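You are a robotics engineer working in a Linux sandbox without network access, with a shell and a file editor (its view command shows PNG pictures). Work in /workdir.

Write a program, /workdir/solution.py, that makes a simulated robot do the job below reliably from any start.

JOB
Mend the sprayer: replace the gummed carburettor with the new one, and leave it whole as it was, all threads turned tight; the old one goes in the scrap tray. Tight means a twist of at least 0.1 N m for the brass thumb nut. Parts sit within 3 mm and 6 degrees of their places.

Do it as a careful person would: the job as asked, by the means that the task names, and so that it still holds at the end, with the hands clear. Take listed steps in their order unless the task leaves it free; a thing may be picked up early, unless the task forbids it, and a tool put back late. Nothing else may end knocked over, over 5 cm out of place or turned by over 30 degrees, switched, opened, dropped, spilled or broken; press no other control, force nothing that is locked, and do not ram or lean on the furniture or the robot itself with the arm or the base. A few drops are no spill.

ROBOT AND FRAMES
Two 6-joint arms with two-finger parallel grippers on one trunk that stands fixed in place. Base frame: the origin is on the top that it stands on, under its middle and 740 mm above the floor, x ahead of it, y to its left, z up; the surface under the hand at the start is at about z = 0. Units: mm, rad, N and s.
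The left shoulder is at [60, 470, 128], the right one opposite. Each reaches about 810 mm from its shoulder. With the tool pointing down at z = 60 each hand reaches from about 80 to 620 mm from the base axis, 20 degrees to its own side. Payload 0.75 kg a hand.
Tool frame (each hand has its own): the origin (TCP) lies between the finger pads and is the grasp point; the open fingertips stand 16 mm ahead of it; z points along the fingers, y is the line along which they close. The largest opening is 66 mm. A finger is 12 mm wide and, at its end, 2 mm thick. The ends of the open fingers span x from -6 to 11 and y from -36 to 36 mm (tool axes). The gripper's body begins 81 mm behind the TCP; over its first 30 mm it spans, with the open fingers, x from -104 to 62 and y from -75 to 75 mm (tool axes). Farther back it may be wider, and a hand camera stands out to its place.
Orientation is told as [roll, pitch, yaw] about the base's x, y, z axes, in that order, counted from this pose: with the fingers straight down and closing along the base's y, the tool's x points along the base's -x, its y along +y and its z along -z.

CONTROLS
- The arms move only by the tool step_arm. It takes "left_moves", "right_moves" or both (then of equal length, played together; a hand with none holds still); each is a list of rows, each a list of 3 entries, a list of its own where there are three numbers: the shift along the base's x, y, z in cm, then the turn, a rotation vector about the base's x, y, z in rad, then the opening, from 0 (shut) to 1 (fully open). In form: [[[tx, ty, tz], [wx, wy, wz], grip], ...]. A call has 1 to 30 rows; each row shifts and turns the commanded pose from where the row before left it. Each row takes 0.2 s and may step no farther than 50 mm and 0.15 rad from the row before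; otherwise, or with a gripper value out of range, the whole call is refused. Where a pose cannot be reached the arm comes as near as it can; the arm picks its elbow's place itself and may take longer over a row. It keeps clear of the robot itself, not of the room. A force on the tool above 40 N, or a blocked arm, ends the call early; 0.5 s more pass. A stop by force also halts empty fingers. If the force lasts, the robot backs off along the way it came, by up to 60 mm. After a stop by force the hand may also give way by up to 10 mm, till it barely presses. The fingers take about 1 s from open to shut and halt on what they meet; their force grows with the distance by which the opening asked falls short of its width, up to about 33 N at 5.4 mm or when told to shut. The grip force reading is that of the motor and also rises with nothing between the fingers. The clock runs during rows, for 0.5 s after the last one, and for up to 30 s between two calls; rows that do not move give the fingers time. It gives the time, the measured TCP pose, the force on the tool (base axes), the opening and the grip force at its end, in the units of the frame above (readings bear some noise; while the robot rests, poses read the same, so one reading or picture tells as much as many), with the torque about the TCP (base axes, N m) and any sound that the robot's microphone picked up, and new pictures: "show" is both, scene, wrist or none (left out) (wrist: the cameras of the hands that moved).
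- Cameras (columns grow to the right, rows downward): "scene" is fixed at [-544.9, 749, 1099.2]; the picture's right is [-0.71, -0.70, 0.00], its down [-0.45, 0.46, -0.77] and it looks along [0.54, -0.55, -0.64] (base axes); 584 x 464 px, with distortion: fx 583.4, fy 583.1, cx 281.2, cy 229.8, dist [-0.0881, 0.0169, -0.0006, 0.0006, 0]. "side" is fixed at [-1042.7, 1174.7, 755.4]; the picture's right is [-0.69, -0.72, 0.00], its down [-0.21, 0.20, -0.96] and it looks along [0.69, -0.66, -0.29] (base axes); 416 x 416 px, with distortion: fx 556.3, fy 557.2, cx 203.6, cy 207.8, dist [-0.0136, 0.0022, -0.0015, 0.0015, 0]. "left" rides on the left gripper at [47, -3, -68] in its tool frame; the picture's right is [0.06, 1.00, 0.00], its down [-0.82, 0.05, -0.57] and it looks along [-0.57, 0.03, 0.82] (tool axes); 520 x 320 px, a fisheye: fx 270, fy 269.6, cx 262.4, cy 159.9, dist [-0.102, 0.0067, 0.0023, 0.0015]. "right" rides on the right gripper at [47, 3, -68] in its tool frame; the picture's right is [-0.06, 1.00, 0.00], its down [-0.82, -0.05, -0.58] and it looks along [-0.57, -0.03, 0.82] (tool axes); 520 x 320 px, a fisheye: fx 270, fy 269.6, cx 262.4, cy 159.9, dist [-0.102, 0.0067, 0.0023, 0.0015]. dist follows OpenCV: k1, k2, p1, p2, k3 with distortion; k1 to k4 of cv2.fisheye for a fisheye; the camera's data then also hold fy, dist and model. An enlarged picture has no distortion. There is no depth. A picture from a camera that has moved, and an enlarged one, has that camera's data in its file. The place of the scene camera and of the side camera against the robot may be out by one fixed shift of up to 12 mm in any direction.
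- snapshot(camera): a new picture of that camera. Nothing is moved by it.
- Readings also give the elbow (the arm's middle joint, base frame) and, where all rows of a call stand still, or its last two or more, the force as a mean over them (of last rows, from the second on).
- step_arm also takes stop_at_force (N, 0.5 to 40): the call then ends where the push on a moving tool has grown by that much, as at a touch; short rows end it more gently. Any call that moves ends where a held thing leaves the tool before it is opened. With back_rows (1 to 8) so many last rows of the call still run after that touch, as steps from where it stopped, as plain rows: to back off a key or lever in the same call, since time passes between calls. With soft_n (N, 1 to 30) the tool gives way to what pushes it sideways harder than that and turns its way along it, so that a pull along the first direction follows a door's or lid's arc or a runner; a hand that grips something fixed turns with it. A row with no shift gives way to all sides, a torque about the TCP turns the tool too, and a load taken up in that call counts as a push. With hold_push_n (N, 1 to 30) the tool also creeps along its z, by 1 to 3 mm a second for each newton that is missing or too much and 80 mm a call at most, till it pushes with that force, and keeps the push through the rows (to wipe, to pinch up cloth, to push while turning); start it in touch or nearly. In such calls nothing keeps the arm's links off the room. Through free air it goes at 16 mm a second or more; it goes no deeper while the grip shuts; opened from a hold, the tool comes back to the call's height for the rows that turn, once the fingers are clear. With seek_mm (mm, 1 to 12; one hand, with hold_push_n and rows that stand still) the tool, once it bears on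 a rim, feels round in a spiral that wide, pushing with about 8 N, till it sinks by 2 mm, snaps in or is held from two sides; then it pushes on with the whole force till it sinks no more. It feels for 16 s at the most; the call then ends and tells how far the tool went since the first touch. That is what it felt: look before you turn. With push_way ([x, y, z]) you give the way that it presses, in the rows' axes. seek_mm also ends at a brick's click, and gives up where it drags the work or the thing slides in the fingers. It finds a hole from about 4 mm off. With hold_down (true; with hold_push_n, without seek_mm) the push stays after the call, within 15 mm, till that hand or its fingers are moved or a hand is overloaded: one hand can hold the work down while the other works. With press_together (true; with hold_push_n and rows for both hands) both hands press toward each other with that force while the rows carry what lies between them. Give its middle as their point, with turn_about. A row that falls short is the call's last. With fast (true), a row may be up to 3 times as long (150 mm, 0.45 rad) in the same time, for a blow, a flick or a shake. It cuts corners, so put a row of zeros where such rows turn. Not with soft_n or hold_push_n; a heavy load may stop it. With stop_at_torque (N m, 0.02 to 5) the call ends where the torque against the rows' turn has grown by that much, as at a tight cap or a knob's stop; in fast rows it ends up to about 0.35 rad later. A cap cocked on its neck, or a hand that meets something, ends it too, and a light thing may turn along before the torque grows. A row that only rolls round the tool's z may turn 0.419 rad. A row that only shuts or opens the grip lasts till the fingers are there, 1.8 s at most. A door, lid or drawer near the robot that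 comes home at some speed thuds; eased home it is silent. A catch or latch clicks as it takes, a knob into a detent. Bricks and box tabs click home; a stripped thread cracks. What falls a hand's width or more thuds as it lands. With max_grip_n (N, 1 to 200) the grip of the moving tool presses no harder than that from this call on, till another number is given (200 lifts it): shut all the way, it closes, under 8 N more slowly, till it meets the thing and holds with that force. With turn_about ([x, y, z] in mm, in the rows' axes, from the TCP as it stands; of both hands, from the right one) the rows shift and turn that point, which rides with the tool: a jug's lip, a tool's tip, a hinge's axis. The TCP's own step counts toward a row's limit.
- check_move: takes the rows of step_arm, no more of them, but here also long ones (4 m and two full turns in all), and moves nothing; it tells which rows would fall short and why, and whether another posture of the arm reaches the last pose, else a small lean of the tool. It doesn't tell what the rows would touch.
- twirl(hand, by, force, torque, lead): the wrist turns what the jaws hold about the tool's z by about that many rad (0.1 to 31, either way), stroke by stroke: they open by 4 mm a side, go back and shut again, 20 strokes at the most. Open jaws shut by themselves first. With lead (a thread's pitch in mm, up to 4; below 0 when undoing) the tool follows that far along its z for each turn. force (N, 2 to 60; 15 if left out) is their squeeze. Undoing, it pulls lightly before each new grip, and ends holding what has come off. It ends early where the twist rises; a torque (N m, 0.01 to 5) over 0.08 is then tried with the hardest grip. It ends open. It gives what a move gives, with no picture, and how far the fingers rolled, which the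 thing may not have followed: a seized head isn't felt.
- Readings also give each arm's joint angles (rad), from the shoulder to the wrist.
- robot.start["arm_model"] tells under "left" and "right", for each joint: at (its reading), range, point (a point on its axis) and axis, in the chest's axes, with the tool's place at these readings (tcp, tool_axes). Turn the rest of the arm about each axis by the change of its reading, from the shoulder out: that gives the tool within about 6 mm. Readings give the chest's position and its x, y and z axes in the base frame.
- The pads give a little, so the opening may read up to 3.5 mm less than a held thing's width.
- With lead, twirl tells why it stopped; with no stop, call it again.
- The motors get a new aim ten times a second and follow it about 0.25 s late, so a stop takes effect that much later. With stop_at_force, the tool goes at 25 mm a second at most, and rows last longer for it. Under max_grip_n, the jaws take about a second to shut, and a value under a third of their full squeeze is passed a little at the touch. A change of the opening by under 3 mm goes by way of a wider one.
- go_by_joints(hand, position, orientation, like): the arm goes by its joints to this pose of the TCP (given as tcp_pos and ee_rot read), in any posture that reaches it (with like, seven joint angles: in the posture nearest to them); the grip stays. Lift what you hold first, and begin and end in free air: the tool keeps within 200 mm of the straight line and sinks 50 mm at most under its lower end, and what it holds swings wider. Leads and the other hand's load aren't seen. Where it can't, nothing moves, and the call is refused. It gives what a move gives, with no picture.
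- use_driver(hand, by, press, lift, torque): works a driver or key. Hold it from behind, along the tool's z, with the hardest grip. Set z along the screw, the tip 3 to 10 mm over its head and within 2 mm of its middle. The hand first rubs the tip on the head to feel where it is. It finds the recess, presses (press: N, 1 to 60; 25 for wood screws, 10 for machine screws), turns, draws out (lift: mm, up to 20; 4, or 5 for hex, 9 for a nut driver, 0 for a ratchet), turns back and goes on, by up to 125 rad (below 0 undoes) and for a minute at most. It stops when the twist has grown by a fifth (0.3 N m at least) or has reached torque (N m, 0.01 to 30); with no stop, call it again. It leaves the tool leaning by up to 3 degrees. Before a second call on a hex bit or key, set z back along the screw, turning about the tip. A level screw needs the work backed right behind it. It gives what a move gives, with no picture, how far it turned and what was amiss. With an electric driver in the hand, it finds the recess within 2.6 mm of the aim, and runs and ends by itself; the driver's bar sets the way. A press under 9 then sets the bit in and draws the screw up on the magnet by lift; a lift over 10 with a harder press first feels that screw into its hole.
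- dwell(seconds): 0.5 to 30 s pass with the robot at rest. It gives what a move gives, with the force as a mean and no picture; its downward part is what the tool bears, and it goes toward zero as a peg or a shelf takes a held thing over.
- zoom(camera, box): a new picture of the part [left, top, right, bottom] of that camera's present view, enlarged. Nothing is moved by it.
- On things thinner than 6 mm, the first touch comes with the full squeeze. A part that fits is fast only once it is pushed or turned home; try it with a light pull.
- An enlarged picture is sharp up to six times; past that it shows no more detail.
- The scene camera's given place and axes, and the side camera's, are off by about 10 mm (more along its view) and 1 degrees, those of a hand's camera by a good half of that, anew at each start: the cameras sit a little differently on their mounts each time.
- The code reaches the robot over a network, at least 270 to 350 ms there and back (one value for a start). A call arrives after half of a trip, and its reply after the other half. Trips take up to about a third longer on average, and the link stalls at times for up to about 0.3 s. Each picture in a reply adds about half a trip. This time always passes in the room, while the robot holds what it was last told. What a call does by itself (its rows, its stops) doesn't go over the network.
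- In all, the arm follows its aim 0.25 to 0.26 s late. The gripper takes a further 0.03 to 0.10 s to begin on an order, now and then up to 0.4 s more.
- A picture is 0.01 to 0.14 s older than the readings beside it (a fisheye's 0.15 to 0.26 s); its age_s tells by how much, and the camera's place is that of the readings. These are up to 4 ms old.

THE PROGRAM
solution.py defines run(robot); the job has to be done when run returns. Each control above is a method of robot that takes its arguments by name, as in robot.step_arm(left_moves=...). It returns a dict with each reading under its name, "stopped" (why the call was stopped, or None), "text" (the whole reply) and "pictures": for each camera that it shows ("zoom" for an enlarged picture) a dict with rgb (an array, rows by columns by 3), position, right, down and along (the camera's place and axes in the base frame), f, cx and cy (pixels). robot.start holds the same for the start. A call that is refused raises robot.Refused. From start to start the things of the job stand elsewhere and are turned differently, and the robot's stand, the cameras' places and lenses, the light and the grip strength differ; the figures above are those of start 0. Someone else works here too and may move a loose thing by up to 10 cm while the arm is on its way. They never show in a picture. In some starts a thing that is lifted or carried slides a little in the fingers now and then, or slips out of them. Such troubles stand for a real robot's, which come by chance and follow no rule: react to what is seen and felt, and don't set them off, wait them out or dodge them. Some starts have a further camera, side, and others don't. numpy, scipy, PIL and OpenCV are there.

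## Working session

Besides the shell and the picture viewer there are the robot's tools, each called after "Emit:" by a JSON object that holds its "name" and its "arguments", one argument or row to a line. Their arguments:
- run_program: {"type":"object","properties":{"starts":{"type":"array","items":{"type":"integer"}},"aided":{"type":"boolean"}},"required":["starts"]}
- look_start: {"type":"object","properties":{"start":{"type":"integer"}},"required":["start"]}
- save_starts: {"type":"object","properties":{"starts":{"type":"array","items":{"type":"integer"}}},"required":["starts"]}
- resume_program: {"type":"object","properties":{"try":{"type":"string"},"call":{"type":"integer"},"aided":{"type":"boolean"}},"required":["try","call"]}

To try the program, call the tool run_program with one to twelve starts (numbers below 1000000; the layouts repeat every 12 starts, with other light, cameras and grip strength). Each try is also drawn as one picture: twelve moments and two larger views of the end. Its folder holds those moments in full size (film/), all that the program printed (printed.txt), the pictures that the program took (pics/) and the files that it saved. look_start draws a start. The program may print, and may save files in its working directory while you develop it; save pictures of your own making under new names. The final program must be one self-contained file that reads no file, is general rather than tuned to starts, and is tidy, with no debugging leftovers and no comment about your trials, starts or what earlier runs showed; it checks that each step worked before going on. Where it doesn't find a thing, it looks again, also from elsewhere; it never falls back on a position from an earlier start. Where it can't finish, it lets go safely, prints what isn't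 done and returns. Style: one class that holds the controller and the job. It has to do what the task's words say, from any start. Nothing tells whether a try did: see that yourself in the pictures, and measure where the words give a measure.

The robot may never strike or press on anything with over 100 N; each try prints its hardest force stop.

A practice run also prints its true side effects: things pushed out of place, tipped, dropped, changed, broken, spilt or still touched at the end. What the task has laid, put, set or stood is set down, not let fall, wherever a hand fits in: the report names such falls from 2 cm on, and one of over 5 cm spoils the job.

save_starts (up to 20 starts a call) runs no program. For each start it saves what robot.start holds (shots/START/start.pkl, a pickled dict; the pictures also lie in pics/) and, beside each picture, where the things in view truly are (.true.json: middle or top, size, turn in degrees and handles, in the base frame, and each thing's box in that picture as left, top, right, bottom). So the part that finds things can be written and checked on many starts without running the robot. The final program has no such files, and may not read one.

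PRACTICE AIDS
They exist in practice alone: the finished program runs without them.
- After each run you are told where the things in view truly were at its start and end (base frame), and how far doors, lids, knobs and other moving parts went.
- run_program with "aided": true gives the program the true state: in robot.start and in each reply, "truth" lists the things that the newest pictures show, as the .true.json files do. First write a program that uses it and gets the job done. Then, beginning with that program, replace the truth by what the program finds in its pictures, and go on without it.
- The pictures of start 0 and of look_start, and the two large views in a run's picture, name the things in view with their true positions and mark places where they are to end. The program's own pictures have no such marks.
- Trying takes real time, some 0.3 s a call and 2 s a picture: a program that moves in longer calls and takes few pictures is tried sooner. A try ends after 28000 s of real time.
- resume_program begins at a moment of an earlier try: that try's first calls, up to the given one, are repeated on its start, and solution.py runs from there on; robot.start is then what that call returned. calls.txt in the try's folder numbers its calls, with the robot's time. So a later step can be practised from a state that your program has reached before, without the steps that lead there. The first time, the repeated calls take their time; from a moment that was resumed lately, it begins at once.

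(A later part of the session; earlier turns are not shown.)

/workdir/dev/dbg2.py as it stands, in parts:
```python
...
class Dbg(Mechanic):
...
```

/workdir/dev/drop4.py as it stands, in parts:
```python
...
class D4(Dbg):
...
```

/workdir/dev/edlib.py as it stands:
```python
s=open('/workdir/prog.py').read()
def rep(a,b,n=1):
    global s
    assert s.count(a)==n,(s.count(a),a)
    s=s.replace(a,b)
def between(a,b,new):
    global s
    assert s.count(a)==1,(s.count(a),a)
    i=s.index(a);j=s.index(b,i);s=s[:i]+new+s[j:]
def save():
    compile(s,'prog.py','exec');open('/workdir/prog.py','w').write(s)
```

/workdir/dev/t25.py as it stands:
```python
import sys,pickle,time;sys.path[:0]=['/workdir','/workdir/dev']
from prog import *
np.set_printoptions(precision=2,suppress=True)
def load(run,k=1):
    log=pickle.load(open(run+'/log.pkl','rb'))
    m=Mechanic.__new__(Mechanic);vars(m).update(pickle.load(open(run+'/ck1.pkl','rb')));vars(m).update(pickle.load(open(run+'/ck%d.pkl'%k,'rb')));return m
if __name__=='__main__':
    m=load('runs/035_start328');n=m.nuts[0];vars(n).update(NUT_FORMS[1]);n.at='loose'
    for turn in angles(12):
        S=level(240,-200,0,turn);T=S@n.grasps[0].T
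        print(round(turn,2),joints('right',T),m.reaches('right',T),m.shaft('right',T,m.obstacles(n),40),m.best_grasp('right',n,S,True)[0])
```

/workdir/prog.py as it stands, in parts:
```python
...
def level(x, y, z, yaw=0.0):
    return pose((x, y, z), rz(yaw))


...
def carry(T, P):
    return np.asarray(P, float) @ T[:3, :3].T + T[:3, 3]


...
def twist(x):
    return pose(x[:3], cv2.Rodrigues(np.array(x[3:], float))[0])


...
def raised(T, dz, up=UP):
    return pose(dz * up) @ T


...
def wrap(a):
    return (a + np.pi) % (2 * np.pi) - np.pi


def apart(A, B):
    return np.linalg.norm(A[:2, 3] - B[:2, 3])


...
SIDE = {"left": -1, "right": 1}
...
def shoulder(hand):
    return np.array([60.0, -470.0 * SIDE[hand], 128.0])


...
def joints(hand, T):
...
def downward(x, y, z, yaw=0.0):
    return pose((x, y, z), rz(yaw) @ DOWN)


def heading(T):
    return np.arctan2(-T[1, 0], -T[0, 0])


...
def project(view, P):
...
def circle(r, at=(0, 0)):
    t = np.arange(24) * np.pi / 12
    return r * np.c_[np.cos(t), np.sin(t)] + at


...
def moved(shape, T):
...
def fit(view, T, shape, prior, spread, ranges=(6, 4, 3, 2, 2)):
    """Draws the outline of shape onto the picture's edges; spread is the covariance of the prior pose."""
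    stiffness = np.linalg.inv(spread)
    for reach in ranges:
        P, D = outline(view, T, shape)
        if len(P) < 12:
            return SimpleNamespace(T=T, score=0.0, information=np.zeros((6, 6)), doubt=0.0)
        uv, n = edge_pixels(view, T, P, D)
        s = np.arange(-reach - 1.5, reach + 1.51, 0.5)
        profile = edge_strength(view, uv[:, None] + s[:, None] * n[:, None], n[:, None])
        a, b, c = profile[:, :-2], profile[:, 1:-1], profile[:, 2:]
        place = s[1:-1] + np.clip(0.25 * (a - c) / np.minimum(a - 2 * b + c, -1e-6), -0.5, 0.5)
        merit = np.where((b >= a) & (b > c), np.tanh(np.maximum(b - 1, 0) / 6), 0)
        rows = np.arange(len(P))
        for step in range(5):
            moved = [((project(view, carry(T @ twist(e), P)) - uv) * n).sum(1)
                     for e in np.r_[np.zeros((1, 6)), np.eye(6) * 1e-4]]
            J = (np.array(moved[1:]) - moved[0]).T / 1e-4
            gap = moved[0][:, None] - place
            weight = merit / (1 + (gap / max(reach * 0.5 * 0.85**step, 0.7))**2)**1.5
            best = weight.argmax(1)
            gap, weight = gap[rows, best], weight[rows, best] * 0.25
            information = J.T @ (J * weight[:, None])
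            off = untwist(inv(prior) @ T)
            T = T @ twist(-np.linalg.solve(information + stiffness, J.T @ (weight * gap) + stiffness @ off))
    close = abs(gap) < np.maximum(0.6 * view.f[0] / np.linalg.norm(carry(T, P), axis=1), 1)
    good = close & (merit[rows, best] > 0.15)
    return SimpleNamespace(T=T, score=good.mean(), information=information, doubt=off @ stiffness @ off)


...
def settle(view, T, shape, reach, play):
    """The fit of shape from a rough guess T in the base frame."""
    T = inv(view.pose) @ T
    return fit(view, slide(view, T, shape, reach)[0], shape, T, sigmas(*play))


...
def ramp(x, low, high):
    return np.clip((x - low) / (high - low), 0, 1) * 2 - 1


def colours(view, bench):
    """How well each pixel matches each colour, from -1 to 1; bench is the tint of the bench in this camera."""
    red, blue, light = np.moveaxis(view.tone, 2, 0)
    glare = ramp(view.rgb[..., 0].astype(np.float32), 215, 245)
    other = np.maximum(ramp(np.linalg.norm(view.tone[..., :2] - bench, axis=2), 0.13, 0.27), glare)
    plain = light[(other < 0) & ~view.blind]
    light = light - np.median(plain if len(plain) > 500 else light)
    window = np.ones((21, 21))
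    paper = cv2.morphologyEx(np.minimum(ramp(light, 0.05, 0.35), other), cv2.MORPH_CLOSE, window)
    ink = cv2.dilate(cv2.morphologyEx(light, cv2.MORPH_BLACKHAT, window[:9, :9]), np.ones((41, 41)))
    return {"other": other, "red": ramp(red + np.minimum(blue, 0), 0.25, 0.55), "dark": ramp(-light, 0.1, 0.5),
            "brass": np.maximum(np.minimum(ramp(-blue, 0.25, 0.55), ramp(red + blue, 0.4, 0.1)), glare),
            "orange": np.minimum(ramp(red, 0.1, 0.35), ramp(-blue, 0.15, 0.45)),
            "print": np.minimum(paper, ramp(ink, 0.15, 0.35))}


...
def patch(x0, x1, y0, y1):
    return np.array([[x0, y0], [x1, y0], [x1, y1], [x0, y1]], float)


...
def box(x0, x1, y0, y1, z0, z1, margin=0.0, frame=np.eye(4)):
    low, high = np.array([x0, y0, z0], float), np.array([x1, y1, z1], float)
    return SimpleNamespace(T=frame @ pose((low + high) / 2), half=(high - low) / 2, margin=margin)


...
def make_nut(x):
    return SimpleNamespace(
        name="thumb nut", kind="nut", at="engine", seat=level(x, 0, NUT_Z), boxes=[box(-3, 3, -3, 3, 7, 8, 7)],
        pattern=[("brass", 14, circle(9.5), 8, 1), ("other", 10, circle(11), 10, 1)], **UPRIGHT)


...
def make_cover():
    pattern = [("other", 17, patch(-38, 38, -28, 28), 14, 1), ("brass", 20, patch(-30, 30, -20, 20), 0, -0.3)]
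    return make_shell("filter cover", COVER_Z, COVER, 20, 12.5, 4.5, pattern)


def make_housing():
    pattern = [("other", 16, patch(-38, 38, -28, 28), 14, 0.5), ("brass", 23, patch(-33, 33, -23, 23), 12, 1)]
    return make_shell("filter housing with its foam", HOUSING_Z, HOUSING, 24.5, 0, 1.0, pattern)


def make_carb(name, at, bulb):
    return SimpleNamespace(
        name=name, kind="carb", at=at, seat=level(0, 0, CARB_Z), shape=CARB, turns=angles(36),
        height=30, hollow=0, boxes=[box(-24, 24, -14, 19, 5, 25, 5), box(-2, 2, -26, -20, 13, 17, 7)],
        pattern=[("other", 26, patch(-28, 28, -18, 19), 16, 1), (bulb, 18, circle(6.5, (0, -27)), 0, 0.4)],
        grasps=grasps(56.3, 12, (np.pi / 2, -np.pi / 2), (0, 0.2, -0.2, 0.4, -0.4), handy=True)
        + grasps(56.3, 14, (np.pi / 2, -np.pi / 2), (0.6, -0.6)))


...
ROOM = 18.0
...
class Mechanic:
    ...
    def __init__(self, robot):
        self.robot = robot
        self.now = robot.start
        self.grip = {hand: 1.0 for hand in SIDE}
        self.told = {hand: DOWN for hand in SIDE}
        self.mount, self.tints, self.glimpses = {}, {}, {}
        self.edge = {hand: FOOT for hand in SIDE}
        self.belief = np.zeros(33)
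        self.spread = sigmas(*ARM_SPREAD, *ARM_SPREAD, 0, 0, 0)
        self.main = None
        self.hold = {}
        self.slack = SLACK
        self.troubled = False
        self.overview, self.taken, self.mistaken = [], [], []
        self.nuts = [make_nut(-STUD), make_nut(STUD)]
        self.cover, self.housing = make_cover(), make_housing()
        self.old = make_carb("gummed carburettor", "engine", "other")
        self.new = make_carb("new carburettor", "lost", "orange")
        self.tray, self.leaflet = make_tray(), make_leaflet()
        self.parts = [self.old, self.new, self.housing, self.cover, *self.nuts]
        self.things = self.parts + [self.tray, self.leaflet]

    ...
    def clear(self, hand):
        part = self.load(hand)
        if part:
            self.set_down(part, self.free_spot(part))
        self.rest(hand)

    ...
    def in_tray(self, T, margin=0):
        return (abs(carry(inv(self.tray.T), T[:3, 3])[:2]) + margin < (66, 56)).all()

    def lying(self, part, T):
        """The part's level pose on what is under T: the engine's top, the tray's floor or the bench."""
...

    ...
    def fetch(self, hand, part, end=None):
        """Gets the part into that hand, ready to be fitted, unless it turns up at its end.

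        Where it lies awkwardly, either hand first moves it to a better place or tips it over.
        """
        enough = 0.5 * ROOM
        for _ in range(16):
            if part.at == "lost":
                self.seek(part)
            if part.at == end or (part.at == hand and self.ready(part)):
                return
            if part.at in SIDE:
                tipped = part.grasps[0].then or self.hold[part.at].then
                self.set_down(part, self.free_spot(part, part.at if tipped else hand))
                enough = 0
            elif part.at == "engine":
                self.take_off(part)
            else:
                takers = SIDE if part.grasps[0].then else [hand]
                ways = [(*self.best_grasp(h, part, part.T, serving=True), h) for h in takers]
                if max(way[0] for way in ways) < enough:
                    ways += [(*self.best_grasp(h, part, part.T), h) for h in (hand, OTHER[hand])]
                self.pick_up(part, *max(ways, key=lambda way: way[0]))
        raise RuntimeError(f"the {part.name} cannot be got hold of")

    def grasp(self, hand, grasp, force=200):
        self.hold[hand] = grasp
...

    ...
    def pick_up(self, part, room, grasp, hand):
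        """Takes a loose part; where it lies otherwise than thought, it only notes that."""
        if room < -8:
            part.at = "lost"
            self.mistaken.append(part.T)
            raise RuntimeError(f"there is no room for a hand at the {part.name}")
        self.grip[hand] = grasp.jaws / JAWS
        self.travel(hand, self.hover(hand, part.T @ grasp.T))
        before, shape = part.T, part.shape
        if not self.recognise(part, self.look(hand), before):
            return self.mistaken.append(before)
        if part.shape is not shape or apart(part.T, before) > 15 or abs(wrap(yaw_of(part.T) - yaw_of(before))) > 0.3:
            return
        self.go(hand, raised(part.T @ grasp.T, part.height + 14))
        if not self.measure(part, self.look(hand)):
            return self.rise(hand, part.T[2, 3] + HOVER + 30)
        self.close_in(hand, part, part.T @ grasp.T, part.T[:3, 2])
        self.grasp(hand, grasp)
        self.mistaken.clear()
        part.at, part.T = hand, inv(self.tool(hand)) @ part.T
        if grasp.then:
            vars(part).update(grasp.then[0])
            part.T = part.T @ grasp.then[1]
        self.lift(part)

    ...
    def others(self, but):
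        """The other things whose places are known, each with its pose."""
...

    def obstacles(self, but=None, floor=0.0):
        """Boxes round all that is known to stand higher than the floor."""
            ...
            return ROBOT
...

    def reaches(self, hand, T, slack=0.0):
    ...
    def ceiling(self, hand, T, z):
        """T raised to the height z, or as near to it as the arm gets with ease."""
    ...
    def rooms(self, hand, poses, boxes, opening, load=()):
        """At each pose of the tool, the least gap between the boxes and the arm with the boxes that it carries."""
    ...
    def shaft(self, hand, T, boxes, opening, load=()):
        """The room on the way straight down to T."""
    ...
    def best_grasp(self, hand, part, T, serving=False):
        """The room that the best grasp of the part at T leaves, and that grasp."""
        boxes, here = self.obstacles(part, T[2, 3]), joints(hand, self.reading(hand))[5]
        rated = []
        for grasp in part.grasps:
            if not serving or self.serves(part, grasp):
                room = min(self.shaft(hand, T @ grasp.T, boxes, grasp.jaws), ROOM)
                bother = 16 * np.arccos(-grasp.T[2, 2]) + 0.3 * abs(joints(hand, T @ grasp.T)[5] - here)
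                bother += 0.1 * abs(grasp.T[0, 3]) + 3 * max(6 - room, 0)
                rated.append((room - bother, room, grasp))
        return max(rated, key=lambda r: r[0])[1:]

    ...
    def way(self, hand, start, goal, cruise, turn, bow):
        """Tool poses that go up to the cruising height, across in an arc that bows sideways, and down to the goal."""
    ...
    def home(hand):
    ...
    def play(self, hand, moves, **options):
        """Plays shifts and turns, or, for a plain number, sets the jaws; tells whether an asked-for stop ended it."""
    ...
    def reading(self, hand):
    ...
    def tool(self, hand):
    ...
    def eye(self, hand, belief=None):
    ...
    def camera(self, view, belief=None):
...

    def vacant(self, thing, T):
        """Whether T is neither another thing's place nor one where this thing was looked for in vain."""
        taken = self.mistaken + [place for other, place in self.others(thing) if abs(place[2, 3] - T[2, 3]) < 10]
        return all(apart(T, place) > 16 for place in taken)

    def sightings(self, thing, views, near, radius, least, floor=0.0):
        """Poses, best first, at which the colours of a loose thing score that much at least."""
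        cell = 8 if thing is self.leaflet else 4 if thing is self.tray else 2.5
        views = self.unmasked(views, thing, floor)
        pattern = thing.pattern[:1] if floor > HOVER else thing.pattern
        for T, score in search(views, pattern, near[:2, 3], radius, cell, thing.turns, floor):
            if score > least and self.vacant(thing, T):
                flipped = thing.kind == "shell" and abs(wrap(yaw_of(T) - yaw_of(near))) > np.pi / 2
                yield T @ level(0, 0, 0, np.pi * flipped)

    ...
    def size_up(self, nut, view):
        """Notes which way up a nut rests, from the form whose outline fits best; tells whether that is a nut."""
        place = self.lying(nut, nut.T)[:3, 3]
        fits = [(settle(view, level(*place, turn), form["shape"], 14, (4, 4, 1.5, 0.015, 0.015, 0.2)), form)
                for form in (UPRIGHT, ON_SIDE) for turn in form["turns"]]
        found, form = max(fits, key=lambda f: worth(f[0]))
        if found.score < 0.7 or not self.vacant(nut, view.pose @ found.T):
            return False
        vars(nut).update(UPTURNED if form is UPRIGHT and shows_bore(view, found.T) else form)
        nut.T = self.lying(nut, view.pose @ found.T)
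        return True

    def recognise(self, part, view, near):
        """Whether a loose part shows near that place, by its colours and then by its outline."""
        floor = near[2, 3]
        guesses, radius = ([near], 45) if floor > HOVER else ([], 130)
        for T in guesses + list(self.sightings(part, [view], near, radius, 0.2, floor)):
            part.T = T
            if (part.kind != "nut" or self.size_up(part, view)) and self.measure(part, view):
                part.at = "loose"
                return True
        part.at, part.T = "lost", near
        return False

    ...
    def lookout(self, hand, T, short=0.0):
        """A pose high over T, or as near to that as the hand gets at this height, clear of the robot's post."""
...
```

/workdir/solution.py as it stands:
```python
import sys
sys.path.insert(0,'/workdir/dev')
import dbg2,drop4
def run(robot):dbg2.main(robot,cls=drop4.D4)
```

Emit:
{"name": "run_program", "arguments": {
  "starts": [327,328,331,332],
  "aided": true
}}

```text
start 327: the program ran to its end; ended at 348 s after 158 calls; force stops 0; side effects: none; picture: runs/040_start327/film.png
truly, at the start (base frame, mm): new carburettor middle [257.0, 176.0, 15.0], turned -119.0 degrees; cream filter housing middle [155.0, 40.0, 178.0], turned 90.0 degrees; black filter cover middle [155.0, 40.0, 194.0], turned 90.0 degrees; brass thumb nut middle [155.0, 18.0, 211.0], turned 90.0 degrees; brass thumb nut middle [155.0, 62.0, 211.0], turned 90.0 degrees; gummed carburettor middle [159.0, 40.0, 157.0], turned 90.0 degrees; scrap tray top [235.0, 390.0, 4.0], turned 90.0 degrees; scrap tray middle [235.0, 390.0, 12.0], turned 90.0 degrees
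truly, at the end (base frame, mm): new carburettor middle [257.0, 176.0, 15.0], turned -119.0 degrees; cream filter housing middle [155.0, 41.0, 178.0], turned 88.0 degrees; yellow filter foam middle [154.0, 42.0, 187.0], turned 89.0 degrees; black filter cover middle [20.0, 280.0, 10.0], turned 119.0 degrees; brass thumb nut middle [79.0, 221.0, 8.0], turned 165.0 degrees; brass thumb nut middle [169.0, 233.0, 8.0], turned -164.0 degrees; gummed carburettor middle [160.0, 40.0, 157.0], turned 90.0 degrees; scrap tray top [235.0, 390.0, 4.0], turned 90.0 degrees; scrap tray middle [235.0, 390.0, 12.0], turned 90.0 degrees; carburettor leaflet middle [-171.0, 69.0, 133.0], turned 93.0 degrees
DROPPED r=4 cover [([137.0, 42.0, 199.0], 26)]
Trying to take off the filter cover: dropped

start 328: the program ran to its end; ended at 339 s after 157 calls; force stops 0; side effects: none; picture: runs/040_start328/film.png
truly, at the start (base frame, mm): new carburettor middle [208.0, -155.0, 16.0], turned -162.0 degrees; cream filter housing middle [145.0, -40.0, 178.0], turned -90.0 degrees; black filter cover middle [145.0, -40.0, 194.0], turned -90.0 degrees; brass thumb nut middle [145.0, -18.0, 211.0], turned -90.0 degrees; brass thumb nut middle [145.0, -62.0, 211.0], turned -90.0 degrees; gummed carburettor middle [140.0, -40.0, 157.0], turned -90.0 degrees; scrap tray top [39.0, -201.0, 4.0], turned -112.0 degrees; scrap tray middle [39.0, -201.0, 12.0], turned -112.0 degrees
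truly, at the end (base frame, mm): new carburettor middle [208.0, -155.0, 16.0], turned -162.0 degrees; cream filter housing middle [145.0, -40.0, 178.0], turned -90.0 degrees; yellow filter foam middle [144.0, -40.0, 187.0], turned -90.0 degrees; black filter cover middle [412.0, -294.0, 10.0], turned -147.0 degrees; brass thumb nut middle [308.0, -237.0, 8.0], turned -6.0 degrees; brass thumb nut middle [187.0, -280.0, 8.0], turned -65.0 degrees; gummed carburettor middle [140.0, -40.0, 157.0], turned -90.0 degrees; scrap tray top [39.0, -201.0, 4.0], turned -112.0 degrees; carburettor leaflet middle [402.0, 81.0, 133.0], turned -85.0 degrees; scrap tray middle [39.0, -201.0, 12.0], turned -112.0 degrees
DROPPED r=6 cover [([141.0, -33.0, 207.0], 1)]
Trying to take off the filter cover: dropped

start 331: the program ran to its end; ended at 331 s after 153 calls; force stops 0; side effects: none; picture: runs/040_start331/film.png
truly, at the start (base frame, mm): new carburettor middle [160.0, -203.0, 15.0], turned 27.0 degrees; cream filter housing middle [145.0, -40.0, 178.0], turned -90.0 degrees; black filter cover middle [145.0, -40.0, 194.0], turned -90.0 degrees; brass thumb nut middle [145.0, -18.0, 211.0], turned -90.0 degrees; brass thumb nut middle [145.0, -62.0, 211.0], turned -90.0 degrees; gummed carburettor middle [140.0, -40.0, 157.0], turned -90.0 degrees; scrap tray top [28.0, -171.0, 4.0], turned 6.0 degrees
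truly, at the end (base frame, mm): new carburettor middle [160.0, -203.0, 15.0], turned 27.0 degrees; cream filter housing middle [144.0, -40.0, 178.0], turned -90.0 degrees; yellow filter foam middle [146.0, -41.0, 187.0], turned -91.0 degrees; black filter cover middle [129.0, -294.0, 10.0], turned -91.0 degrees; brass thumb nut middle [251.0, -295.0, 8.0], turned -9.0 degrees; brass thumb nut middle [367.0, -340.0, 8.0], turned 82.0 degrees; gummed carburettor middle [140.0, -40.0, 157.0], turned -90.0 degrees; scrap tray top [28.0, -171.0, 4.0], turned 6.0 degrees; scrap tray middle [28.0, -171.0, 12.0], turned 6.0 degrees; carburettor leaflet middle [401.0, -1.0, 133.0], turned -109.0 degrees
DROPPED r=4 cover [([146.0, -40.0, 194.0], 0)]
Trying to take off the filter cover: dropped

start 332: the program ran to its end; ended at 383 s after 180 calls; force stops 0; side effects: none; picture: runs/040_start332/film.png
truly, at the start (base frame, mm): new carburettor middle [224.0, -113.0, 15.0], turned -107.0 degrees; cream filter housing middle [145.0, 60.0, 178.0], turned -90.0 degrees; yellow filter foam middle [145.0, 60.0, 186.0], turned -90.0 degrees; black filter cover middle [145.0, 60.0, 194.0], turned -90.0 degrees; brass thumb nut middle [145.0, 82.0, 211.0], turned -90.0 degrees; brass thumb nut middle [145.0, 38.0, 211.0], turned -90.0 degrees; gummed carburettor middle [141.0, 60.0, 157.0], turned -90.0 degrees; scrap tray top [16.0, -196.0, 4.0], turned 179.0 degrees
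truly, at the end (base frame, mm): new carburettor middle [224.0, -113.0, 15.0], turned -107.0 degrees; cream filter housing middle [144.0, 61.0, 178.0], turned -89.0 degrees; yellow filter foam middle [144.0, 61.0, 187.0], turned -91.0 degrees; black filter cover middle [331.0, 254.0, 10.0], turned 91.0 degrees; brass thumb nut middle [45.0, 195.0, 8.0], turned 75.0 degrees; brass thumb nut middle [210.0, 253.0, 8.0], turned 16.0 degrees; gummed carburettor middle [140.0, 60.0, 157.0], turned -90.0 degrees; scrap tray top [16.0, -196.0, 4.0], turned 179.0 degrees; carburettor leaflet middle [410.0, -68.0, 133.0], turned -81.0 degrees
DROPPED r=7 cover [([163.0, 60.0, 199.0], 26)]
Trying to take off the filter cover: dropped
```

```bash
cd /workdir; cp prog.py dev/prog_v8.py; awk 'length>120{print NR": "$0}' prog.py; python3 - <<'EOF'
import ast,re,collections
src=open('/workdir/prog.py').read();t=ast.parse(src)
names=[n.name for n in ast.walk(t) if isinstance(n,(ast.FunctionDef,))]+[x.id for n in t.body if isinstance(n,ast.Assign) for tg in n.targets for x in ast.walk(tg) if isinstance(x,ast.Name)]
for n in names:
    if len(re.findall(r'\b'+n+r'\b',src))<2:print('unused',n)
top={n.name for n in t.body if isinstance(n,ast.FunctionDef)}
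for f in ast.walk(t):
    if isinstance(f,ast.FunctionDef):
        st={x.id for x in ast.walk(f) if isinstance(x,ast.Name) and isinstance(x.ctx,ast.Store)}|{a.arg for a in f.args.args}
        ld={x.id for x in ast.walk(f) if isinstance(x,ast.Name) and isinstance(x.ctx,ast.Load)}
        if st-ld-{'_','self'}:print('unused in',f.name,st-ld-{'_','self'})
        if st&top:print('shadows in',f.name,st&top)
EOF
python3 -m pyflakes prog.py 2>&1 | head -3
```

```text
636:         boxes=[box(x - 2, x + 2, -60, 60, 0, 24) for x in (-68, 68)] + [box(-70, 70, y - 2, y + 2, 0, 24) for y in (-58, 58)])
1239:             poses.append(self.ceiling(hand, raised(T, min(start[2, 3], goal[2, 3], 110) - T[2, 3]), max(T[2, 3], cruise)))
unused run
unused __init__
shadows in fit {'moved'}
unused in vacant {'other'}
python3.13: No module named pyflakes
```

```bash
cd /workdir; cat > /tmp/e7.py <<'EOF'
exec(open('/workdir/dev/edlib.py').read())
rep('''        boxes=[box(x - 2, x + 2, -60, 60, 0, 24) for x in (-68, 68)] + [box(-70, 70, y - 2, y + 2, 0, 24) for y in (-58, 58)])
''','''        boxes=[box(x - 2, x + 2, -60, 60, 0, 24) for x in (-68, 68)]
        + [box(-70, 70, y - 2, y + 2, 0, 24) for y in (-58, 58)])
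''')
rep('''            poses.append(self.ceiling(hand, raised(T, min(start[2, 3], goal[2, 3], 110) - T[2, 3]), max(T[2, 3], cruise)))
''','''            low = raised(T, min(start[2, 3], goal[2, 3], 110) - T[2, 3])
            poses.append(self.ceiling(hand, low, max(T[2, 3], cruise)))
''')
rep('''            moved = [((project(view, carry(T @ twist(e), P)) - uv) * n).sum(1)
                     for e in np.r_[np.zeros((1, 6)), np.eye(6) * 1e-4]]
            J = (np.array(moved[1:]) - moved[0]).T / 1e-4
            gap = moved[0][:, None] - place
''','''            across = [((project(view, carry(T @ twist(e), P)) - uv) * n).sum(1)
                      for e in np.r_[np.zeros((1, 6)), np.eye(6) * 1e-4]]
            J = (np.array(across[1:]) - across[0]).T / 1e-4
            gap = across[0][:, None] - place
''')
rep('[place for other, place in self.others(thing)','[place for _, place in self.others(thing)')
between('    return {"other": other, "red"','            "brass":','''    tray = ramp(red + np.minimum(blue, 0), 0.25, 0.55)
    return {"other": other, "red": tray, "part": np.minimum(other, -tray), "dark": ramp(-light, 0.1, 0.5),
''')
rep('''    """How well each pixel matches each colour, from -1 to 1; bench is the tint of the bench in this camera."""''','''    """How well each pixel matches each colour, from -1 to 1; bench is the tint of the bench in this camera.

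    "other" is all but the bench, and "part" all but the bench and the tray.
    """''')
rep('("other", 10, circle(11), 10, 1)','("part", 10, circle(11), 10, 1)')
rep('[("other", 17, patch(-38','[("part", 17, patch(-38')
rep('[("other", 16, patch(-38','[("part", 16, patch(-38')
rep('[("other", 26, patch(-28','[("part", 26, patch(-28')
rep('"engine", "other")','"engine", "part")')
rep('''        for T in guesses + list(self.sightings(part, [view], near, radius, 0.2, floor)):
''','''        for T in guesses + [self.lying(part, T) for T in self.sightings(part, [view], near, radius, 0.2, floor)]:
''')
rep('''        place = self.lying(nut, nut.T)[:3, 3]
        fits = [(settle(view, level(*place, turn), form["shape"], 14, (4, 4, 1.5, 0.015, 0.015, 0.2)), form)
''','''        fits = [(settle(view, level(*nut.T[:3, 3], turn), form["shape"], 14, (4, 4, 1.5, 0.015, 0.015, 0.2)), form)
''')
save()
EOF
python3 /tmp/e7.py; cat > dev/drop5.py <<'EOF'
# lets the old carburettor go once over the tray, then goes on with the whole job
from drop4 import *
class D5(Dbg):
    truth=D4.truth
    def set_down(s,p,spot):
        if p is s.old and not getattr(p,'dropped',0):
            p.dropped=1;s.play(p.at,[66]);s.robot.dwell(seconds=2);s.truth('DROPPED','gummed');raise RuntimeError('dropped')
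        Dbg.set_down(s,p,spot)
EOF
sed -i 's/drop4/drop5/g; s/D4/D5/' solution.py; python3 -c "import sys;sys.path[:0]=['dev'];import drop5"
```

```text
(no output)
```

Emit:
{"name": "run_program", "arguments": {
  "starts": [333,334,335],
  "aided": true
}}

```text
start 333: the program ran to its end; ended at 595 s after 288 calls; force stops 0; side effects: gummed carb was dropped, not set down; picture: runs/041_start333/film.png
truly, at the start (base frame, mm): new carburettor middle [277.0, 192.0, 15.0], turned -44.0 degrees; cream filter housing middle [155.0, 40.0, 178.0], turned 90.0 degrees; black filter cover middle [155.0, 40.0, 194.0], turned 90.0 degrees; brass thumb nut middle [155.0, 18.0, 211.0], turned 90.0 degrees; brass thumb nut middle [155.0, 62.0, 211.0], turned 90.0 degrees; gummed carburettor middle [159.0, 40.0, 157.0], turned 90.0 degrees; scrap tray top [235.0, 390.0, 4.0], turned 90.0 degrees; scrap tray middle [235.0, 390.0, 12.0], turned 90.0 degrees
truly, at the end (base frame, mm): new carburettor middle [277.0, 192.0, 15.0], turned -44.0 degrees; cream filter housing middle [93.0, 279.0, 6.0], turned 62.0 degrees; yellow filter foam middle [93.0, 279.0, 15.0], turned 62.0 degrees; black filter cover middle [291.0, -49.0, 10.0], turned -178.0 degrees; brass thumb nut middle [168.0, 233.0, 8.0], turned -163.0 degrees; brass thumb nut middle [46.0, 220.0, 8.0], turned 166.0 degrees; gummed carburettor middle [243.0, 385.0, 19.0], turned 121.0 degrees; scrap tray top [235.0, 390.0, 4.0], turned 90.0 degrees; scrap tray middle [235.0, 390.0, 12.0], turned 90.0 degrees
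DROPPED gummed [([243.0, 385.0, 19.0], 0)]
Trying to put the gummed carburettor in the scrap tray: dropped
Trying to put the gummed carburettor in the scrap tray: there is no free way for the hand
Trying to put the gummed carburettor in the scrap tray: there is no free way for the hand
Trying to put the gummed carburettor in the scrap tray: there is no free way for the hand
Trying to put the gummed carburettor in the scrap tray: there is no free way for the hand
Trying to put the gummed carburettor in the scrap tray: there is no free way for the hand
Trying to put the gummed carburettor in the scrap tray: there is no free way for the hand
Trying to put the gummed carburettor in the scrap tray: there is no free way for the hand
Not done: put the gummed carburettor in the scrap tray; fit the new carburettor; refit the filter housing; refit the filter cover; tighten the first nut; tighten the second nut

start 334: the program ran to its end; ended at 974 s after 422 calls; force stops 0; side effects: none; picture: runs/041_start334/film.png
truly, at the start (base frame, mm): new carburettor middle [38.0, 120.0, 15.0], turned -140.0 degrees; cream filter housing middle [145.0, 60.0, 178.0], turned -90.0 degrees; yellow filter foam middle [145.0, 60.0, 186.0], turned -90.0 degrees; black filter cover middle [145.0, 60.0, 194.0], turned -90.0 degrees; brass thumb nut middle [145.0, 82.0, 211.0], turned -90.0 degrees; brass thumb nut middle [145.0, 38.0, 211.0], turned -90.0 degrees; gummed carburettor middle [141.0, 60.0, 157.0], turned -90.0 degrees; scrap tray top [44.0, -165.0, 4.0], turned 147.0 degrees; carburettor leaflet middle [351.0, 72.0, 133.0], turned -89.0 degrees
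truly, at the end (base frame, mm): new carburettor middle [140.0, 61.0, 157.0], turned -90.0 degrees; cream filter housing middle [145.0, 61.0, 178.0], turned -89.0 degrees; yellow filter foam middle [146.0, 61.0, 186.0], turned -88.0 degrees; black filter cover middle [145.0, 61.0, 194.0], turned -89.0 degrees; brass thumb nut middle [145.0, 82.0, 211.0], turned 40.0 degrees; brass thumb nut middle [145.0, 38.0, 211.0], turned -13.0 degrees; gummed carburettor middle [47.0, -163.0, 19.0], turned 121.0 degrees; scrap tray top [44.0, -165.0, 4.0], turned 147.0 degrees; carburettor leaflet middle [351.0, 72.0, 133.0], turned -89.0 degrees
DROPPED gummed [([140.0, 61.0, 157.0], 0)]
Trying to put the gummed carburettor in the scrap tray: dropped
The sprayer is mended.

start 335: the program ran to its end; ended at 2723 s after 1697 calls; force stops 0; side effects: gummed carb was dropped, not set down; picture: runs/041_start335/film.png
truly, at the start (base frame, mm): new carburettor middle [222.0, -207.0, 15.0], turned -18.0 degrees; cream filter housing middle [145.0, -40.0, 178.0], turned -90.0 degrees; black filter cover middle [145.0, -40.0, 194.0], turned -90.0 degrees; brass thumb nut middle [145.0, -18.0, 211.0], turned -90.0 degrees; brass thumb nut middle [145.0, -62.0, 211.0], turned -90.0 degrees; gummed carburettor middle [140.0, -40.0, 157.0], turned -90.0 degrees; scrap tray top [19.0, -224.0, 4.0], turned -179.0 degrees
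truly, at the end (base frame, mm): new carburettor middle [222.0, -207.0, 15.0], turned -18.0 degrees; cream filter housing middle [176.0, -297.0, 6.0], turned -120.0 degrees; yellow filter foam middle [175.0, -296.0, 15.0], turned -120.0 degrees; black filter cover middle [417.0, -310.0, 10.0], turned -150.0 degrees; brass thumb nut middle [339.0, -235.0, 8.0], turned 84.0 degrees; brass thumb nut middle [269.0, -326.0, 8.0], turned -38.0 degrees; gummed carburettor middle [15.0, -232.0, 19.0], turned -60.0 degrees; scrap tray top [19.0, -224.0, 4.0], turned -179.0 degrees; carburettor leaflet middle [439.0, 86.0, 133.0], turned -109.0 degrees
DROPPED gummed [([15.0, -232.0, 19.0], 0)]
Trying to put the gummed carburettor in the scrap tray: dropped
Trying to put the gummed carburettor in the scrap tray: the gummed carburettor is not found
Trying to put the gummed carburettor in the scrap tray: the gummed carburettor is not found
Trying to put the gummed carburettor in the scrap tray: the gummed carburettor is not found
Trying to put the gummed carburettor in the scrap tray: the gummed carburettor is not found
Trying to put the gummed carburettor in the scrap tray: the gummed carburettor is not found
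Trying to put the gummed carburettor in the scrap tray: the gummed carburettor cannot be got hold of
Trying to put the gummed carburettor in the scrap tray: the gummed carburettor is not found
Not done: put the gummed carburettor in the scrap tray; fit the new carburettor; refit the filter housing; refit the filter cover; tighten the first nut; tighten the second nut
```

```bash
cd /workdir; for r in 333 335; do echo == $r; awk '/DROPPED/{n++} n==1' runs/041_start$r/trace.txt | grep -v "look_around\|TRUTH\|RECOVER" | cut -c1-125 | head -22; done; grep -B3 DROPPED runs/041_start333/trace.txt | cut -c1-125
```

```text
== 333
DROPPED gummed [([243.0, 385.0, 19.0], 0)]
170 t=396 l recover n=1 [238.4 383.6 136.3] [-1.   0.3 29.8] F [-1.   0.9  1.8] Mz -0.02 o 66.2 g 0.1 
171 t=398 l recover.rise n=1 [237.8 383.7 137.7] [-0.7  0.4 29.8] F [-2.6  1.7 -4.8] Mz -0.03 o 66.2 g 0.0 
172 t=399 r recover n=1 [ 300.2 -407.7  326.7] [ 0.  -0.1  1.6] F [ 1.  -1.   0.7] Mz 0.0 o 66.2 g 0.1 
174 t=403 l follow n=12 [340.5 329.9 313.8] [ -0.2  -1.2 121.5] F [-7.3  4.2 -7.2] Mz -0.01 o 66.2 g 0.0 
    search 6 part 0.79 [235.8 383.9   0.  120. ] 0.4s next 0.63
186 t=420 l follow n=21 [255.9 373.4 129.6] [  0.7   1.8 -20.6] F [ 4.6 -2.9  2.2] Mz -0.04 o 66.2 g 0.0 
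    search 1 part 0.69 [235.8 381.4   0.  120. ] 0.2s next 0.55
    fit 24 measure 0.26 doubt 3.5 [ 3.6  7.3 -1.8] [ 0.2 -0.  -1.5]
    fit 25 measure 0.24 doubt 9.0 [  6.4 -12.8   2.7] [-0.2  0.  -1.6]
    fit 26 measure 0.26 doubt 8.5 [  2.3 -13.5   2.8] [-0.2  0.1 -1.4]
188 t=426 l follow n=19 [336.9 332.8 312.4] [  0.3  -1.4 122.3] F [-6.8  2.4 -7.4] Mz -0.07 o 66.2 g 0.0 
    search 6 part 0.79 [235.8 383.9   0.  120. ] 0.4s next 0.62
200 t=442 l follow n=14 [244.9 400.6 130.5] [ -0.2   1.4 -71.2] F [ 5.6 -3.4  2.3] Mz -0.01 o 66.2 g 0.0 
    search 1 part 0.69 [235.8 378.9   0.  120. ] 0.2s next 0.54
    fit 27 measure 0.43 doubt 1.2 [-1.7 -2.3 -0. ] [-0.   0.   6.4]
    fit 28 measure 0.26 doubt 2.7 [-0.7  1.6 -0.4] [  0.   -0.1 -11.2]
202 t=447 l follow n=13 [350.6 361.  312.4] [   0.1   -1.5 -168.1] F [-6.8  3.1 -7.3] Mz 0.04 o 66.2 g 0.0 
    search 6 part 0.80 [240.8 388.9   0.  -20. ] 0.4s next 0.61
214 t=463 l follow n=17 [394.2 411.7 132.9] [-0.3  1.2  0.8] F [ 1.3 -0.2  3.9] Mz -0.01 o 66.2 g 0.1 
    search 1 part 0.53 [395.8 316.4   0.    0. ] 0.2s next 0.53
    fit 29 measure 0.16 doubt 0.0 [-0.  -0.3  0. ] [ 0.  -0.1 -1.1]
== 335
DROPPED gummed [([15.0, -232.0, 19.0], 0)]
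168 t=382 l recover n=1 [300.2 409.9 328.7] [ 0.5 -0.5  0.9] F [ 0.9 -0.4  0.8] Mz -0.01 o 65.9 g 0.0 
169 t=383 r recover n=1 [  23.2 -229.3  139.5] [ 1.4 -0.5 30.1] F [ 0.4  0.5 -0.5] Mz 0.01 o 65.8 g 0.2 
171 t=387 r follow n=13 [  95.9 -162.2  309.1] [  0.4  -0.5 -66.1] F [-0.2 -8.8 -7.2] Mz 0.0 o 65.8 g 0.0 
    search 6 part 0.83 [  22.3 -228.4    0.   -60. ] 0.4s next 0.55
183 t=401 r follow n=11 [   7.  -218.3  130.7] [  0.3 -10.  150.8] F [-0.1  9.1  2. ] Mz 0.09 o 65.8 g 0.0 
    search 1 part 0.66 [  17.3 -228.4    0.  -120. ] 0.2s next 0.58
    fit 24 measure 0.25 doubt 6.0 [ -4.  -10.9   1.4] [-0.3 -0.  -0.1]
    fit 25 measure 0.12 doubt 0.1 [-0.8 -0.7  0.3] [-0.   0.   0.6]
    fit 26 measure 0.30 doubt 9.4 [ -1.3 -13.3   1.4] [-0.3 -0.1 -9.8]
185 t=406 r follow n=11 [  94.3 -162.1  313.3] [  -0.6   -1.3 -127.9] F [-2.  -8.2 -8.1] Mz -0.02 o 65.8 g 0.0 
    search 6 part 0.82 [  22.3 -230.9    0.   -60. ] 0.4s next 0.56
197 t=419 r follow n=9 [  22.4 -253.   130.1] [ -0.2  -0.1 -60.7] F [-0.4  7.9  1.2] Mz 0.01 o 65.8 g 0.1 
    search 1 part 0.74 [  22.3 -228.4    0.   -60. ] 0.2s next 0.58
    fit 27 measure 0.23 doubt 0.7 [ 3.6 -2.2  0.1] [-0.  -0.   0.2]
    fit 28 measure 0.43 doubt 2.1 [-6.7  0.8 -0.1] [0.  0.1 3.5]
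    fit 29 measure 0.23 doubt 12.2 [-16.5  -2.    0.8] [-0.1  0.1  0.1]
199 t=424 r follow n=9 [ 100.1 -164.3  312.5] [ -0.    0.2 -66.7] F [-1.9 -7.2 -7.4] Mz 0.0 o 65.8 g 0.0 
    search 6 part 0.83 [  22.3 -228.4    0.   -60. ] 0.4s next 0.55
211 t=437 r follow n=10 [ -83.2 -121.9  133.5] [  -0.1    0.8 -179.3] F [-0.3  1.3  5.2] Mz -0.01 o 65.8 g 0.0 
    search 1 part 0.56 [ -90.2 -170.9    0.   -90. ] 0.2s next 0.55
    fit 30 measure 0.18 doubt 1.3 [ 1.2  5.8 -0.1] [ 0.  -0.   0.6]
    search 1 red 0.27 [238.1 390.    0.   82.6] 0.0s next -9.00
    search 1 red 0.27 [238.1 390.    0.   82.5] 0.1s next 0.20
165 t=391 l set_down n=1 [238.8 383.6 137.1] [-1.1  0.2 29.8] F [ 0.6 -0.3  4.4] Mz -0.03 o 66.2 g 0.0  heard: thud
DROPPED gummed [([243.0, 385.0, 19.0], 0)]
```

```bash
cd /workdir; awk '/DROPPED/{n++} n==1' runs/041_start333/trace.txt | grep -v "look_around\|TRUTH\|RECOVER" | cut -c1-125 | tail -32 | head -20
```

```text
    fit 31 measure 0.23 doubt 0.8 [ 4.2  2.  -0.1] [ 0.  -0.  -0.8]
    fit 32 measure 0.21 doubt 1.9 [ 1.1  6.1 -0.3] [-0. -0. -1.]
216 t=470 l follow n=18 [393.1 411.7 309.8] [  0.2  -1.1 138.4] F [-8.6  1.9 -7.4] Mz -0.02 o 66.2 g 0.0 
    search 6 part 0.78 [243.3 386.4   0.  -90. ] 0.4s next 0.54
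228 t=486 l follow n=17 [150.7  47.4 312. ] [  0.1  -0.1 132.7] F [ -3.1  13.1 -10.6] Mz 0.06 o 66.2 g 0.0 
    search 6 part 0.70 [238.3 368.9   0.  110. ] 1.3s next 0.64
240 t=502 l follow n=14 [236.8 352.  133.2] [ 0.   0.3 99.9] F [ 6.  -4.4  2.6] Mz -0.04 o 66.2 g 0.1 
    search 1 part 0.81 [235.8 381.4   0.  120. ] 0.2s next 0.58
    fit 33 measure 0.41 doubt 10.5 [-10.2  -8.7   0.1] [-0.1  0.1 12.9]
242 t=506 l follow n=8 [313.3 297.3 309.8] [ -0.2   0.1 114.4] F [-6.7  4.8 -6.7] Mz -0.01 o 66.2 g 0.0 
    search 6 part 0.79 [235.8 383.9   0.  120. ] 0.4s next 0.63
254 t=521 l follow n=12 [149.4  44.5 311.4] [ -0.1  -0.2 132.7] F [ -2.7  15.6 -10.2] Mz 0.04 o 66.2 g 0.2 
    search 6 part 0.71 [240.8 368.9   0.  110. ] 1.2s next 0.63
266 t=539 l recover n=1 [149.3  41.9 312.3] [ 0.1 -0.  70.2] F [-0.6  3.1 -2.6] Mz -0.02 o 66.2 g 0.2 
267 t=540 r recover n=1 [ 300.2 -407.7  326.7] [ 0.  -0.1  1.6] F [ 0.4 -0.8  0.4] Mz 0.01 o 66.2 g 0.0 
269 t=548 l recover n=1 [149.2  41.8 312.5] [ 0.1 -0.  70.2] F [ 0.4  1.9 -1.8] Mz -0.04 o 66.2 g 0.0 
270 t=549 r recover n=1 [ 300.2 -407.7  326.7] [ 0.  -0.1  1.6] F [ 0.1 -1.1  0.3] Mz -0.04 o 66.2 g 0.1 
272 t=555 l recover n=1 [149.1  41.7 312.5] [ 0.1 -0.  70.2] F [ 0.6  1.4 -0.7] Mz -0.08 o 66.2 g 0.0 
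273 t=556 r recover n=1 [ 300.2 -407.7  326.7] [ 0.  -0.1  1.6] F [-0.5 -0.1  0.2] Mz 0.0 o 66.2 g 0.1 
275 t=563 l recover n=1 [149.1  41.9 312.4] [ 0.1 -0.  70.2] F [ 0.6  0.7 -1.1] Mz -0.03 o 66.2 g 0.0 
```

```bash
cd /workdir; cat dev/devlog.py | head -30; cat > dev/t29.py <<'EOF'
from t25 import *
m=load('runs/041_start333',5);log=pickle.load(open('runs/041_start333/log.pkl','rb'))
print(type(log),len(log) if hasattr(log,'__len__') else '')
EOF
python3 -c "
import sys;sys.path[:0]=['dev']
exec(open('dev/t29.py').read())"
```

```text
import pickle,os
class Logged:
    def __init__(s,robot):
        s._r=robot; s.start=robot.start; s.Refused=robot.Refused
        s._f=open('log.pkl','wb'); s.calls=0; s._put('start',{},robot.start)
    def _put(s,name,kw,r):
        pickle.dump((name,kw,r),s._f); s._f.flush()
    def note(s,name,**kw): s._put('note:'+name,kw,None)
    def __getattr__(s,name):
        def f(**kw):
            s.calls+=1;r=getattr(s._r,name)(**kw); s._put(name,kw,r); return r
        return f
def load(d):
    out=[]
    with open(os.path.join(d,'log.pkl'),'rb') as f:
        while True:
            try: out.append(pickle.load(f))
            except EOFError: break
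    return out
def last(k=1):
    import glob
    return sorted(glob.glob('/workdir/runs/*'),key=lambda x:int(x.split('/')[-1].split('_')[0]))[-k]
<class 'tuple'> 3
```

```bash
cd /workdir; cat > dev/t29.py <<'EOF'
import sys;sys.path[:0]=['/workdir/dev']
from t25 import *
import devlog
run='runs/041_start333';m=load(run,5);m.now=[r for n,k,r in devlog.load(run) if n=='step_arm'][-1]
m.old.at='lost';m.old.T=level(238,384,0);h='left'
start=m.tool(h);print('start',joints(h,start),m.edge,m.slack)
place=m.lookout(h,m.old.T);out=place[:2,3]-shoulder(h)[:2]
t0=-2.6*(1 if joints(h,m.reading(h))[5]*SIDE[h]>0 else -1)
for goal in (downward(*place[:3,3],np.arctan2(out[1],out[0])+t0),m.home(h)):
    a,b=joints(h,start),joints(h,goal);turn=SIDE[h]*(b[0]-a[0]-b[5]+a[5]);turn+=wrap(heading(goal)-heading(start)-turn)
    print('goal',goal[:3,3],b,'turn',turn,m.rooms(h,[start,goal],m.obstacles(),66))
    for bow in(0,60,-60,130,-130):
        P=m.way(h,start,goal,0,turn,bow);Q=np.array([joints(h,T) for T in P]);print(bow,m.rooms(h,P,m.obstacles(),66).min().round(),''.join('01'[m.reaches(h,T)] for T in P),Q.min(0),Q.max(0))
EOF
python3 dev/t29.py
```

```text
start [ 0.23 -0.31  1.55  0.01  1.92  0.24] {'left': np.float64(628.0), 'right': np.float64(568.0)} [0.   0.   0.13 0.   0.04 0.  ]
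goal [339.13 335.14 315.  ] [ 0.45 -0.13  1.42 -0.    1.85  2.6 ] turn 2.146344881977023 [135.21 152.27]
0 135.0 1111111111111111111 [ 0.23 -0.31  1.42 -0.    1.85  0.24] [ 0.45 -0.13  1.55  0.02  1.92  2.6 ]
60 134.0 1111111111111111111 [ 0.19 -0.31  1.35 -0.    1.85  0.24] [ 0.45 -0.08  1.55  0.01  1.92  2.6 ]
-60 119.0 1111111111111111111 [ 0.23 -0.37  1.42 -0.    1.85  0.24] [ 0.54 -0.13  1.62  0.02  1.92  2.6 ]
130 102.0 1111111111111111111 [ 0.08 -0.31  1.1  -0.    1.85  0.24] [0.45 0.12 1.55 0.01 1.93 2.6 ]
-130 89.0 1111111111111111111 [ 0.23 -0.46  1.42 -0.    1.85  0.24] [ 0.82 -0.13  1.69  0.02  1.93  2.6 ]
goal [300. 410. 325.] [ 0.24 -0.32  1.58 -0.    1.89  0.24] turn -0.0035813359405400813 [135.21 133.84]
0 134.0 1111 [ 0.23 -0.32  1.55 -0.    1.89  0.24] [ 0.24 -0.31  1.58  0.01  1.92  0.24]
60 120.0 11111111 [ 0.09 -0.32  1.43 -0.    1.89  0.1 ] [ 0.24 -0.18  1.58  0.01  1.92  0.24]
-60 114.0 11111111 [ 0.23 -0.43  1.55 -0.    1.89  0.24] [ 0.43 -0.31  1.66  0.01  1.93  0.44]
130 81.0 1111111111111 [-0.04 -0.32  1.2  -0.    1.88 -0.03] [0.24 0.03 1.58 0.01 1.93 0.24]
-130 77.0 1111111111111 [ 0.23 -0.51  1.55 -0.    1.89  0.24] [ 0.77 -0.31  1.71  0.01  1.95  0.78]
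```

```bash
cd /workdir; sed -i "s/m.now=\[r for n,k,r in devlog.load(run) if n=='step_arm'\]\[-1\]/m.now=devlog.load(run)[275][2]/" dev/t29.py; python3 dev/t29.py | head -7; tail -12 runs/041_start333/trace.txt | cut -c1-110 | grep -v "RECOVER\|TRUTH"
```

```text
start [1.37 0.37 0.76 0.   2.01 2.59] {'left': np.float64(628.0), 'right': np.float64(568.0)} [0.   0.   0.13 0.   0.04 0.  ]
goal [339.13 335.14 315.  ] [ 0.45 -0.13  1.42 -0.    1.85  2.6 ] turn 0.9244404371425605 [ 86.79 152.27]
0 85.0 1111111111111111 [ 0.45 -0.14  0.76 -0.    1.84  2.59] [1.37 0.37 1.43 0.   2.01 2.68]
60 87.0 111111111111111111111 [ 0.45 -0.27  0.76 -0.    1.84  2.59] [1.37 0.37 1.57 0.   2.01 2.77]
-60 83.0 111111111111111111111 [ 0.45 -0.13  0.76 -0.    1.85  2.59] [1.37 0.37 1.42 0.   2.01 2.63]
130 76.0 11111111111111111111111111 [ 0.45 -0.45  0.76 -0.    1.84  2.59] [1.38 0.37 1.72 0.   2.01 2.92]
-130 83.0 11111111111111111111111111 [ 0.45 -0.13  0.66 -0.    1.85  2.54] [1.37 0.47 1.42 0.   2.05 2.62]
281 t=579 l recover n=1 [149.   41.8 312.4] [ 0.1 -0.  70.1] F [0.1 0.2 0.3] Mz -0.02 o 66.2 g 0.0 
282 t=580 r recover n=1 [ 300.2 -407.7  326.7] [ 0.  -0.1  1.6] F [-0.5  0.8 -0.1] Mz -0.04 o 66.2 g 0.0 
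== clear the left hand calls 283 t=580 real 513
284 t=588 l recover n=1 [148.9  41.8 312.3] [ 0.1 -0.  70.2] F [ 0.   0.2 -0.6] Mz -0.01 o 66.2 g 0.0 
285 t=589 r recover n=1 [ 300.2 -407.7  326.7] [ 0.  -0.1  1.6] F [0.2 0.1 0.4] Mz -0.02 o 66.2 g 0.0 
287 t=594 l follow n=15 [297.9 412.6 329.2] [-0.1  1.6  0.2] F [-4.8  1.1 -6.9] Mz -0.03 o 66.2 g 0.1 
== clear the right hand calls 287 t=594 real 521
288 t=595 r follow n=1 [ 300.4 -408.2  326.3] [-0.1 -0.   0.5] F [4.5 1.3 6.3] Mz 0.04 o 66.2 g 0.1 
END real 522
```

```bash
cd /workdir; cat > /tmp/e8.py <<'EOF'
exec(open('/workdir/dev/edlib.py').read())
between('    def vacant(self','    def sightings(','''    def vacant(self, thing, T):
        """Whether T is neither the place of the thing's twin nor one where it was looked for in vain."""
        twins = [place for other, place in self.others(thing) if other.kind == thing.kind]
        return all(apart(T, place) > 16 for place in self.mistaken + twins if abs(place[2, 3] - T[2, 3]) < 10)

''')
rep('self.overview, self.taken, self.mistaken = [], [], []','self.overview, self.taken, self.mistaken, self.missed = [], [], [], []')
rep('''                self.pick_up(part, *max(ways, key=lambda way: way[0]))
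''','''                room, grasp, taker = max(ways, key=lambda way: way[0])
                try:
                    self.pick_up(part, room, grasp, taker)
                except RuntimeError:
                    self.missed.append((taker, grasp))
                    raise
''')
rep('''        self.mistaken.clear()
        part.at, part.T = hand, inv''','''        self.mistaken, self.missed = [], []
        part.at, part.T = hand, inv''')
rep('''        """The room that the best grasp of the part at T leaves, and that grasp."""''','''        """The room that the best grasp of the part at T leaves, and that grasp; one that has failed counts less."""''')
rep('''                room = min(self.shaft(hand, T @ grasp.T, boxes, grasp.jaws), ROOM)
                bother = 16''','''                room = min(self.shaft(hand, T @ grasp.T, boxes, grasp.jaws), ROOM)
                room -= 5 * sum(h == hand and g is grasp for h, g in self.missed)
                bother = 16''')
save()
EOF
python3 /tmp/e8.py; python3 - <<'EOF'
s=open('/workdir/dev/drop5.py').read()
s=s.replace("if p is s.old and not","if p is s.old and s.in_tray(spot) and not")
open('/workdir/dev/drop5.py','w').write(s)
EOF
python3 -c "import sys;sys.path[:0]=['dev'];import drop5"
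```

```text
(no output)
```

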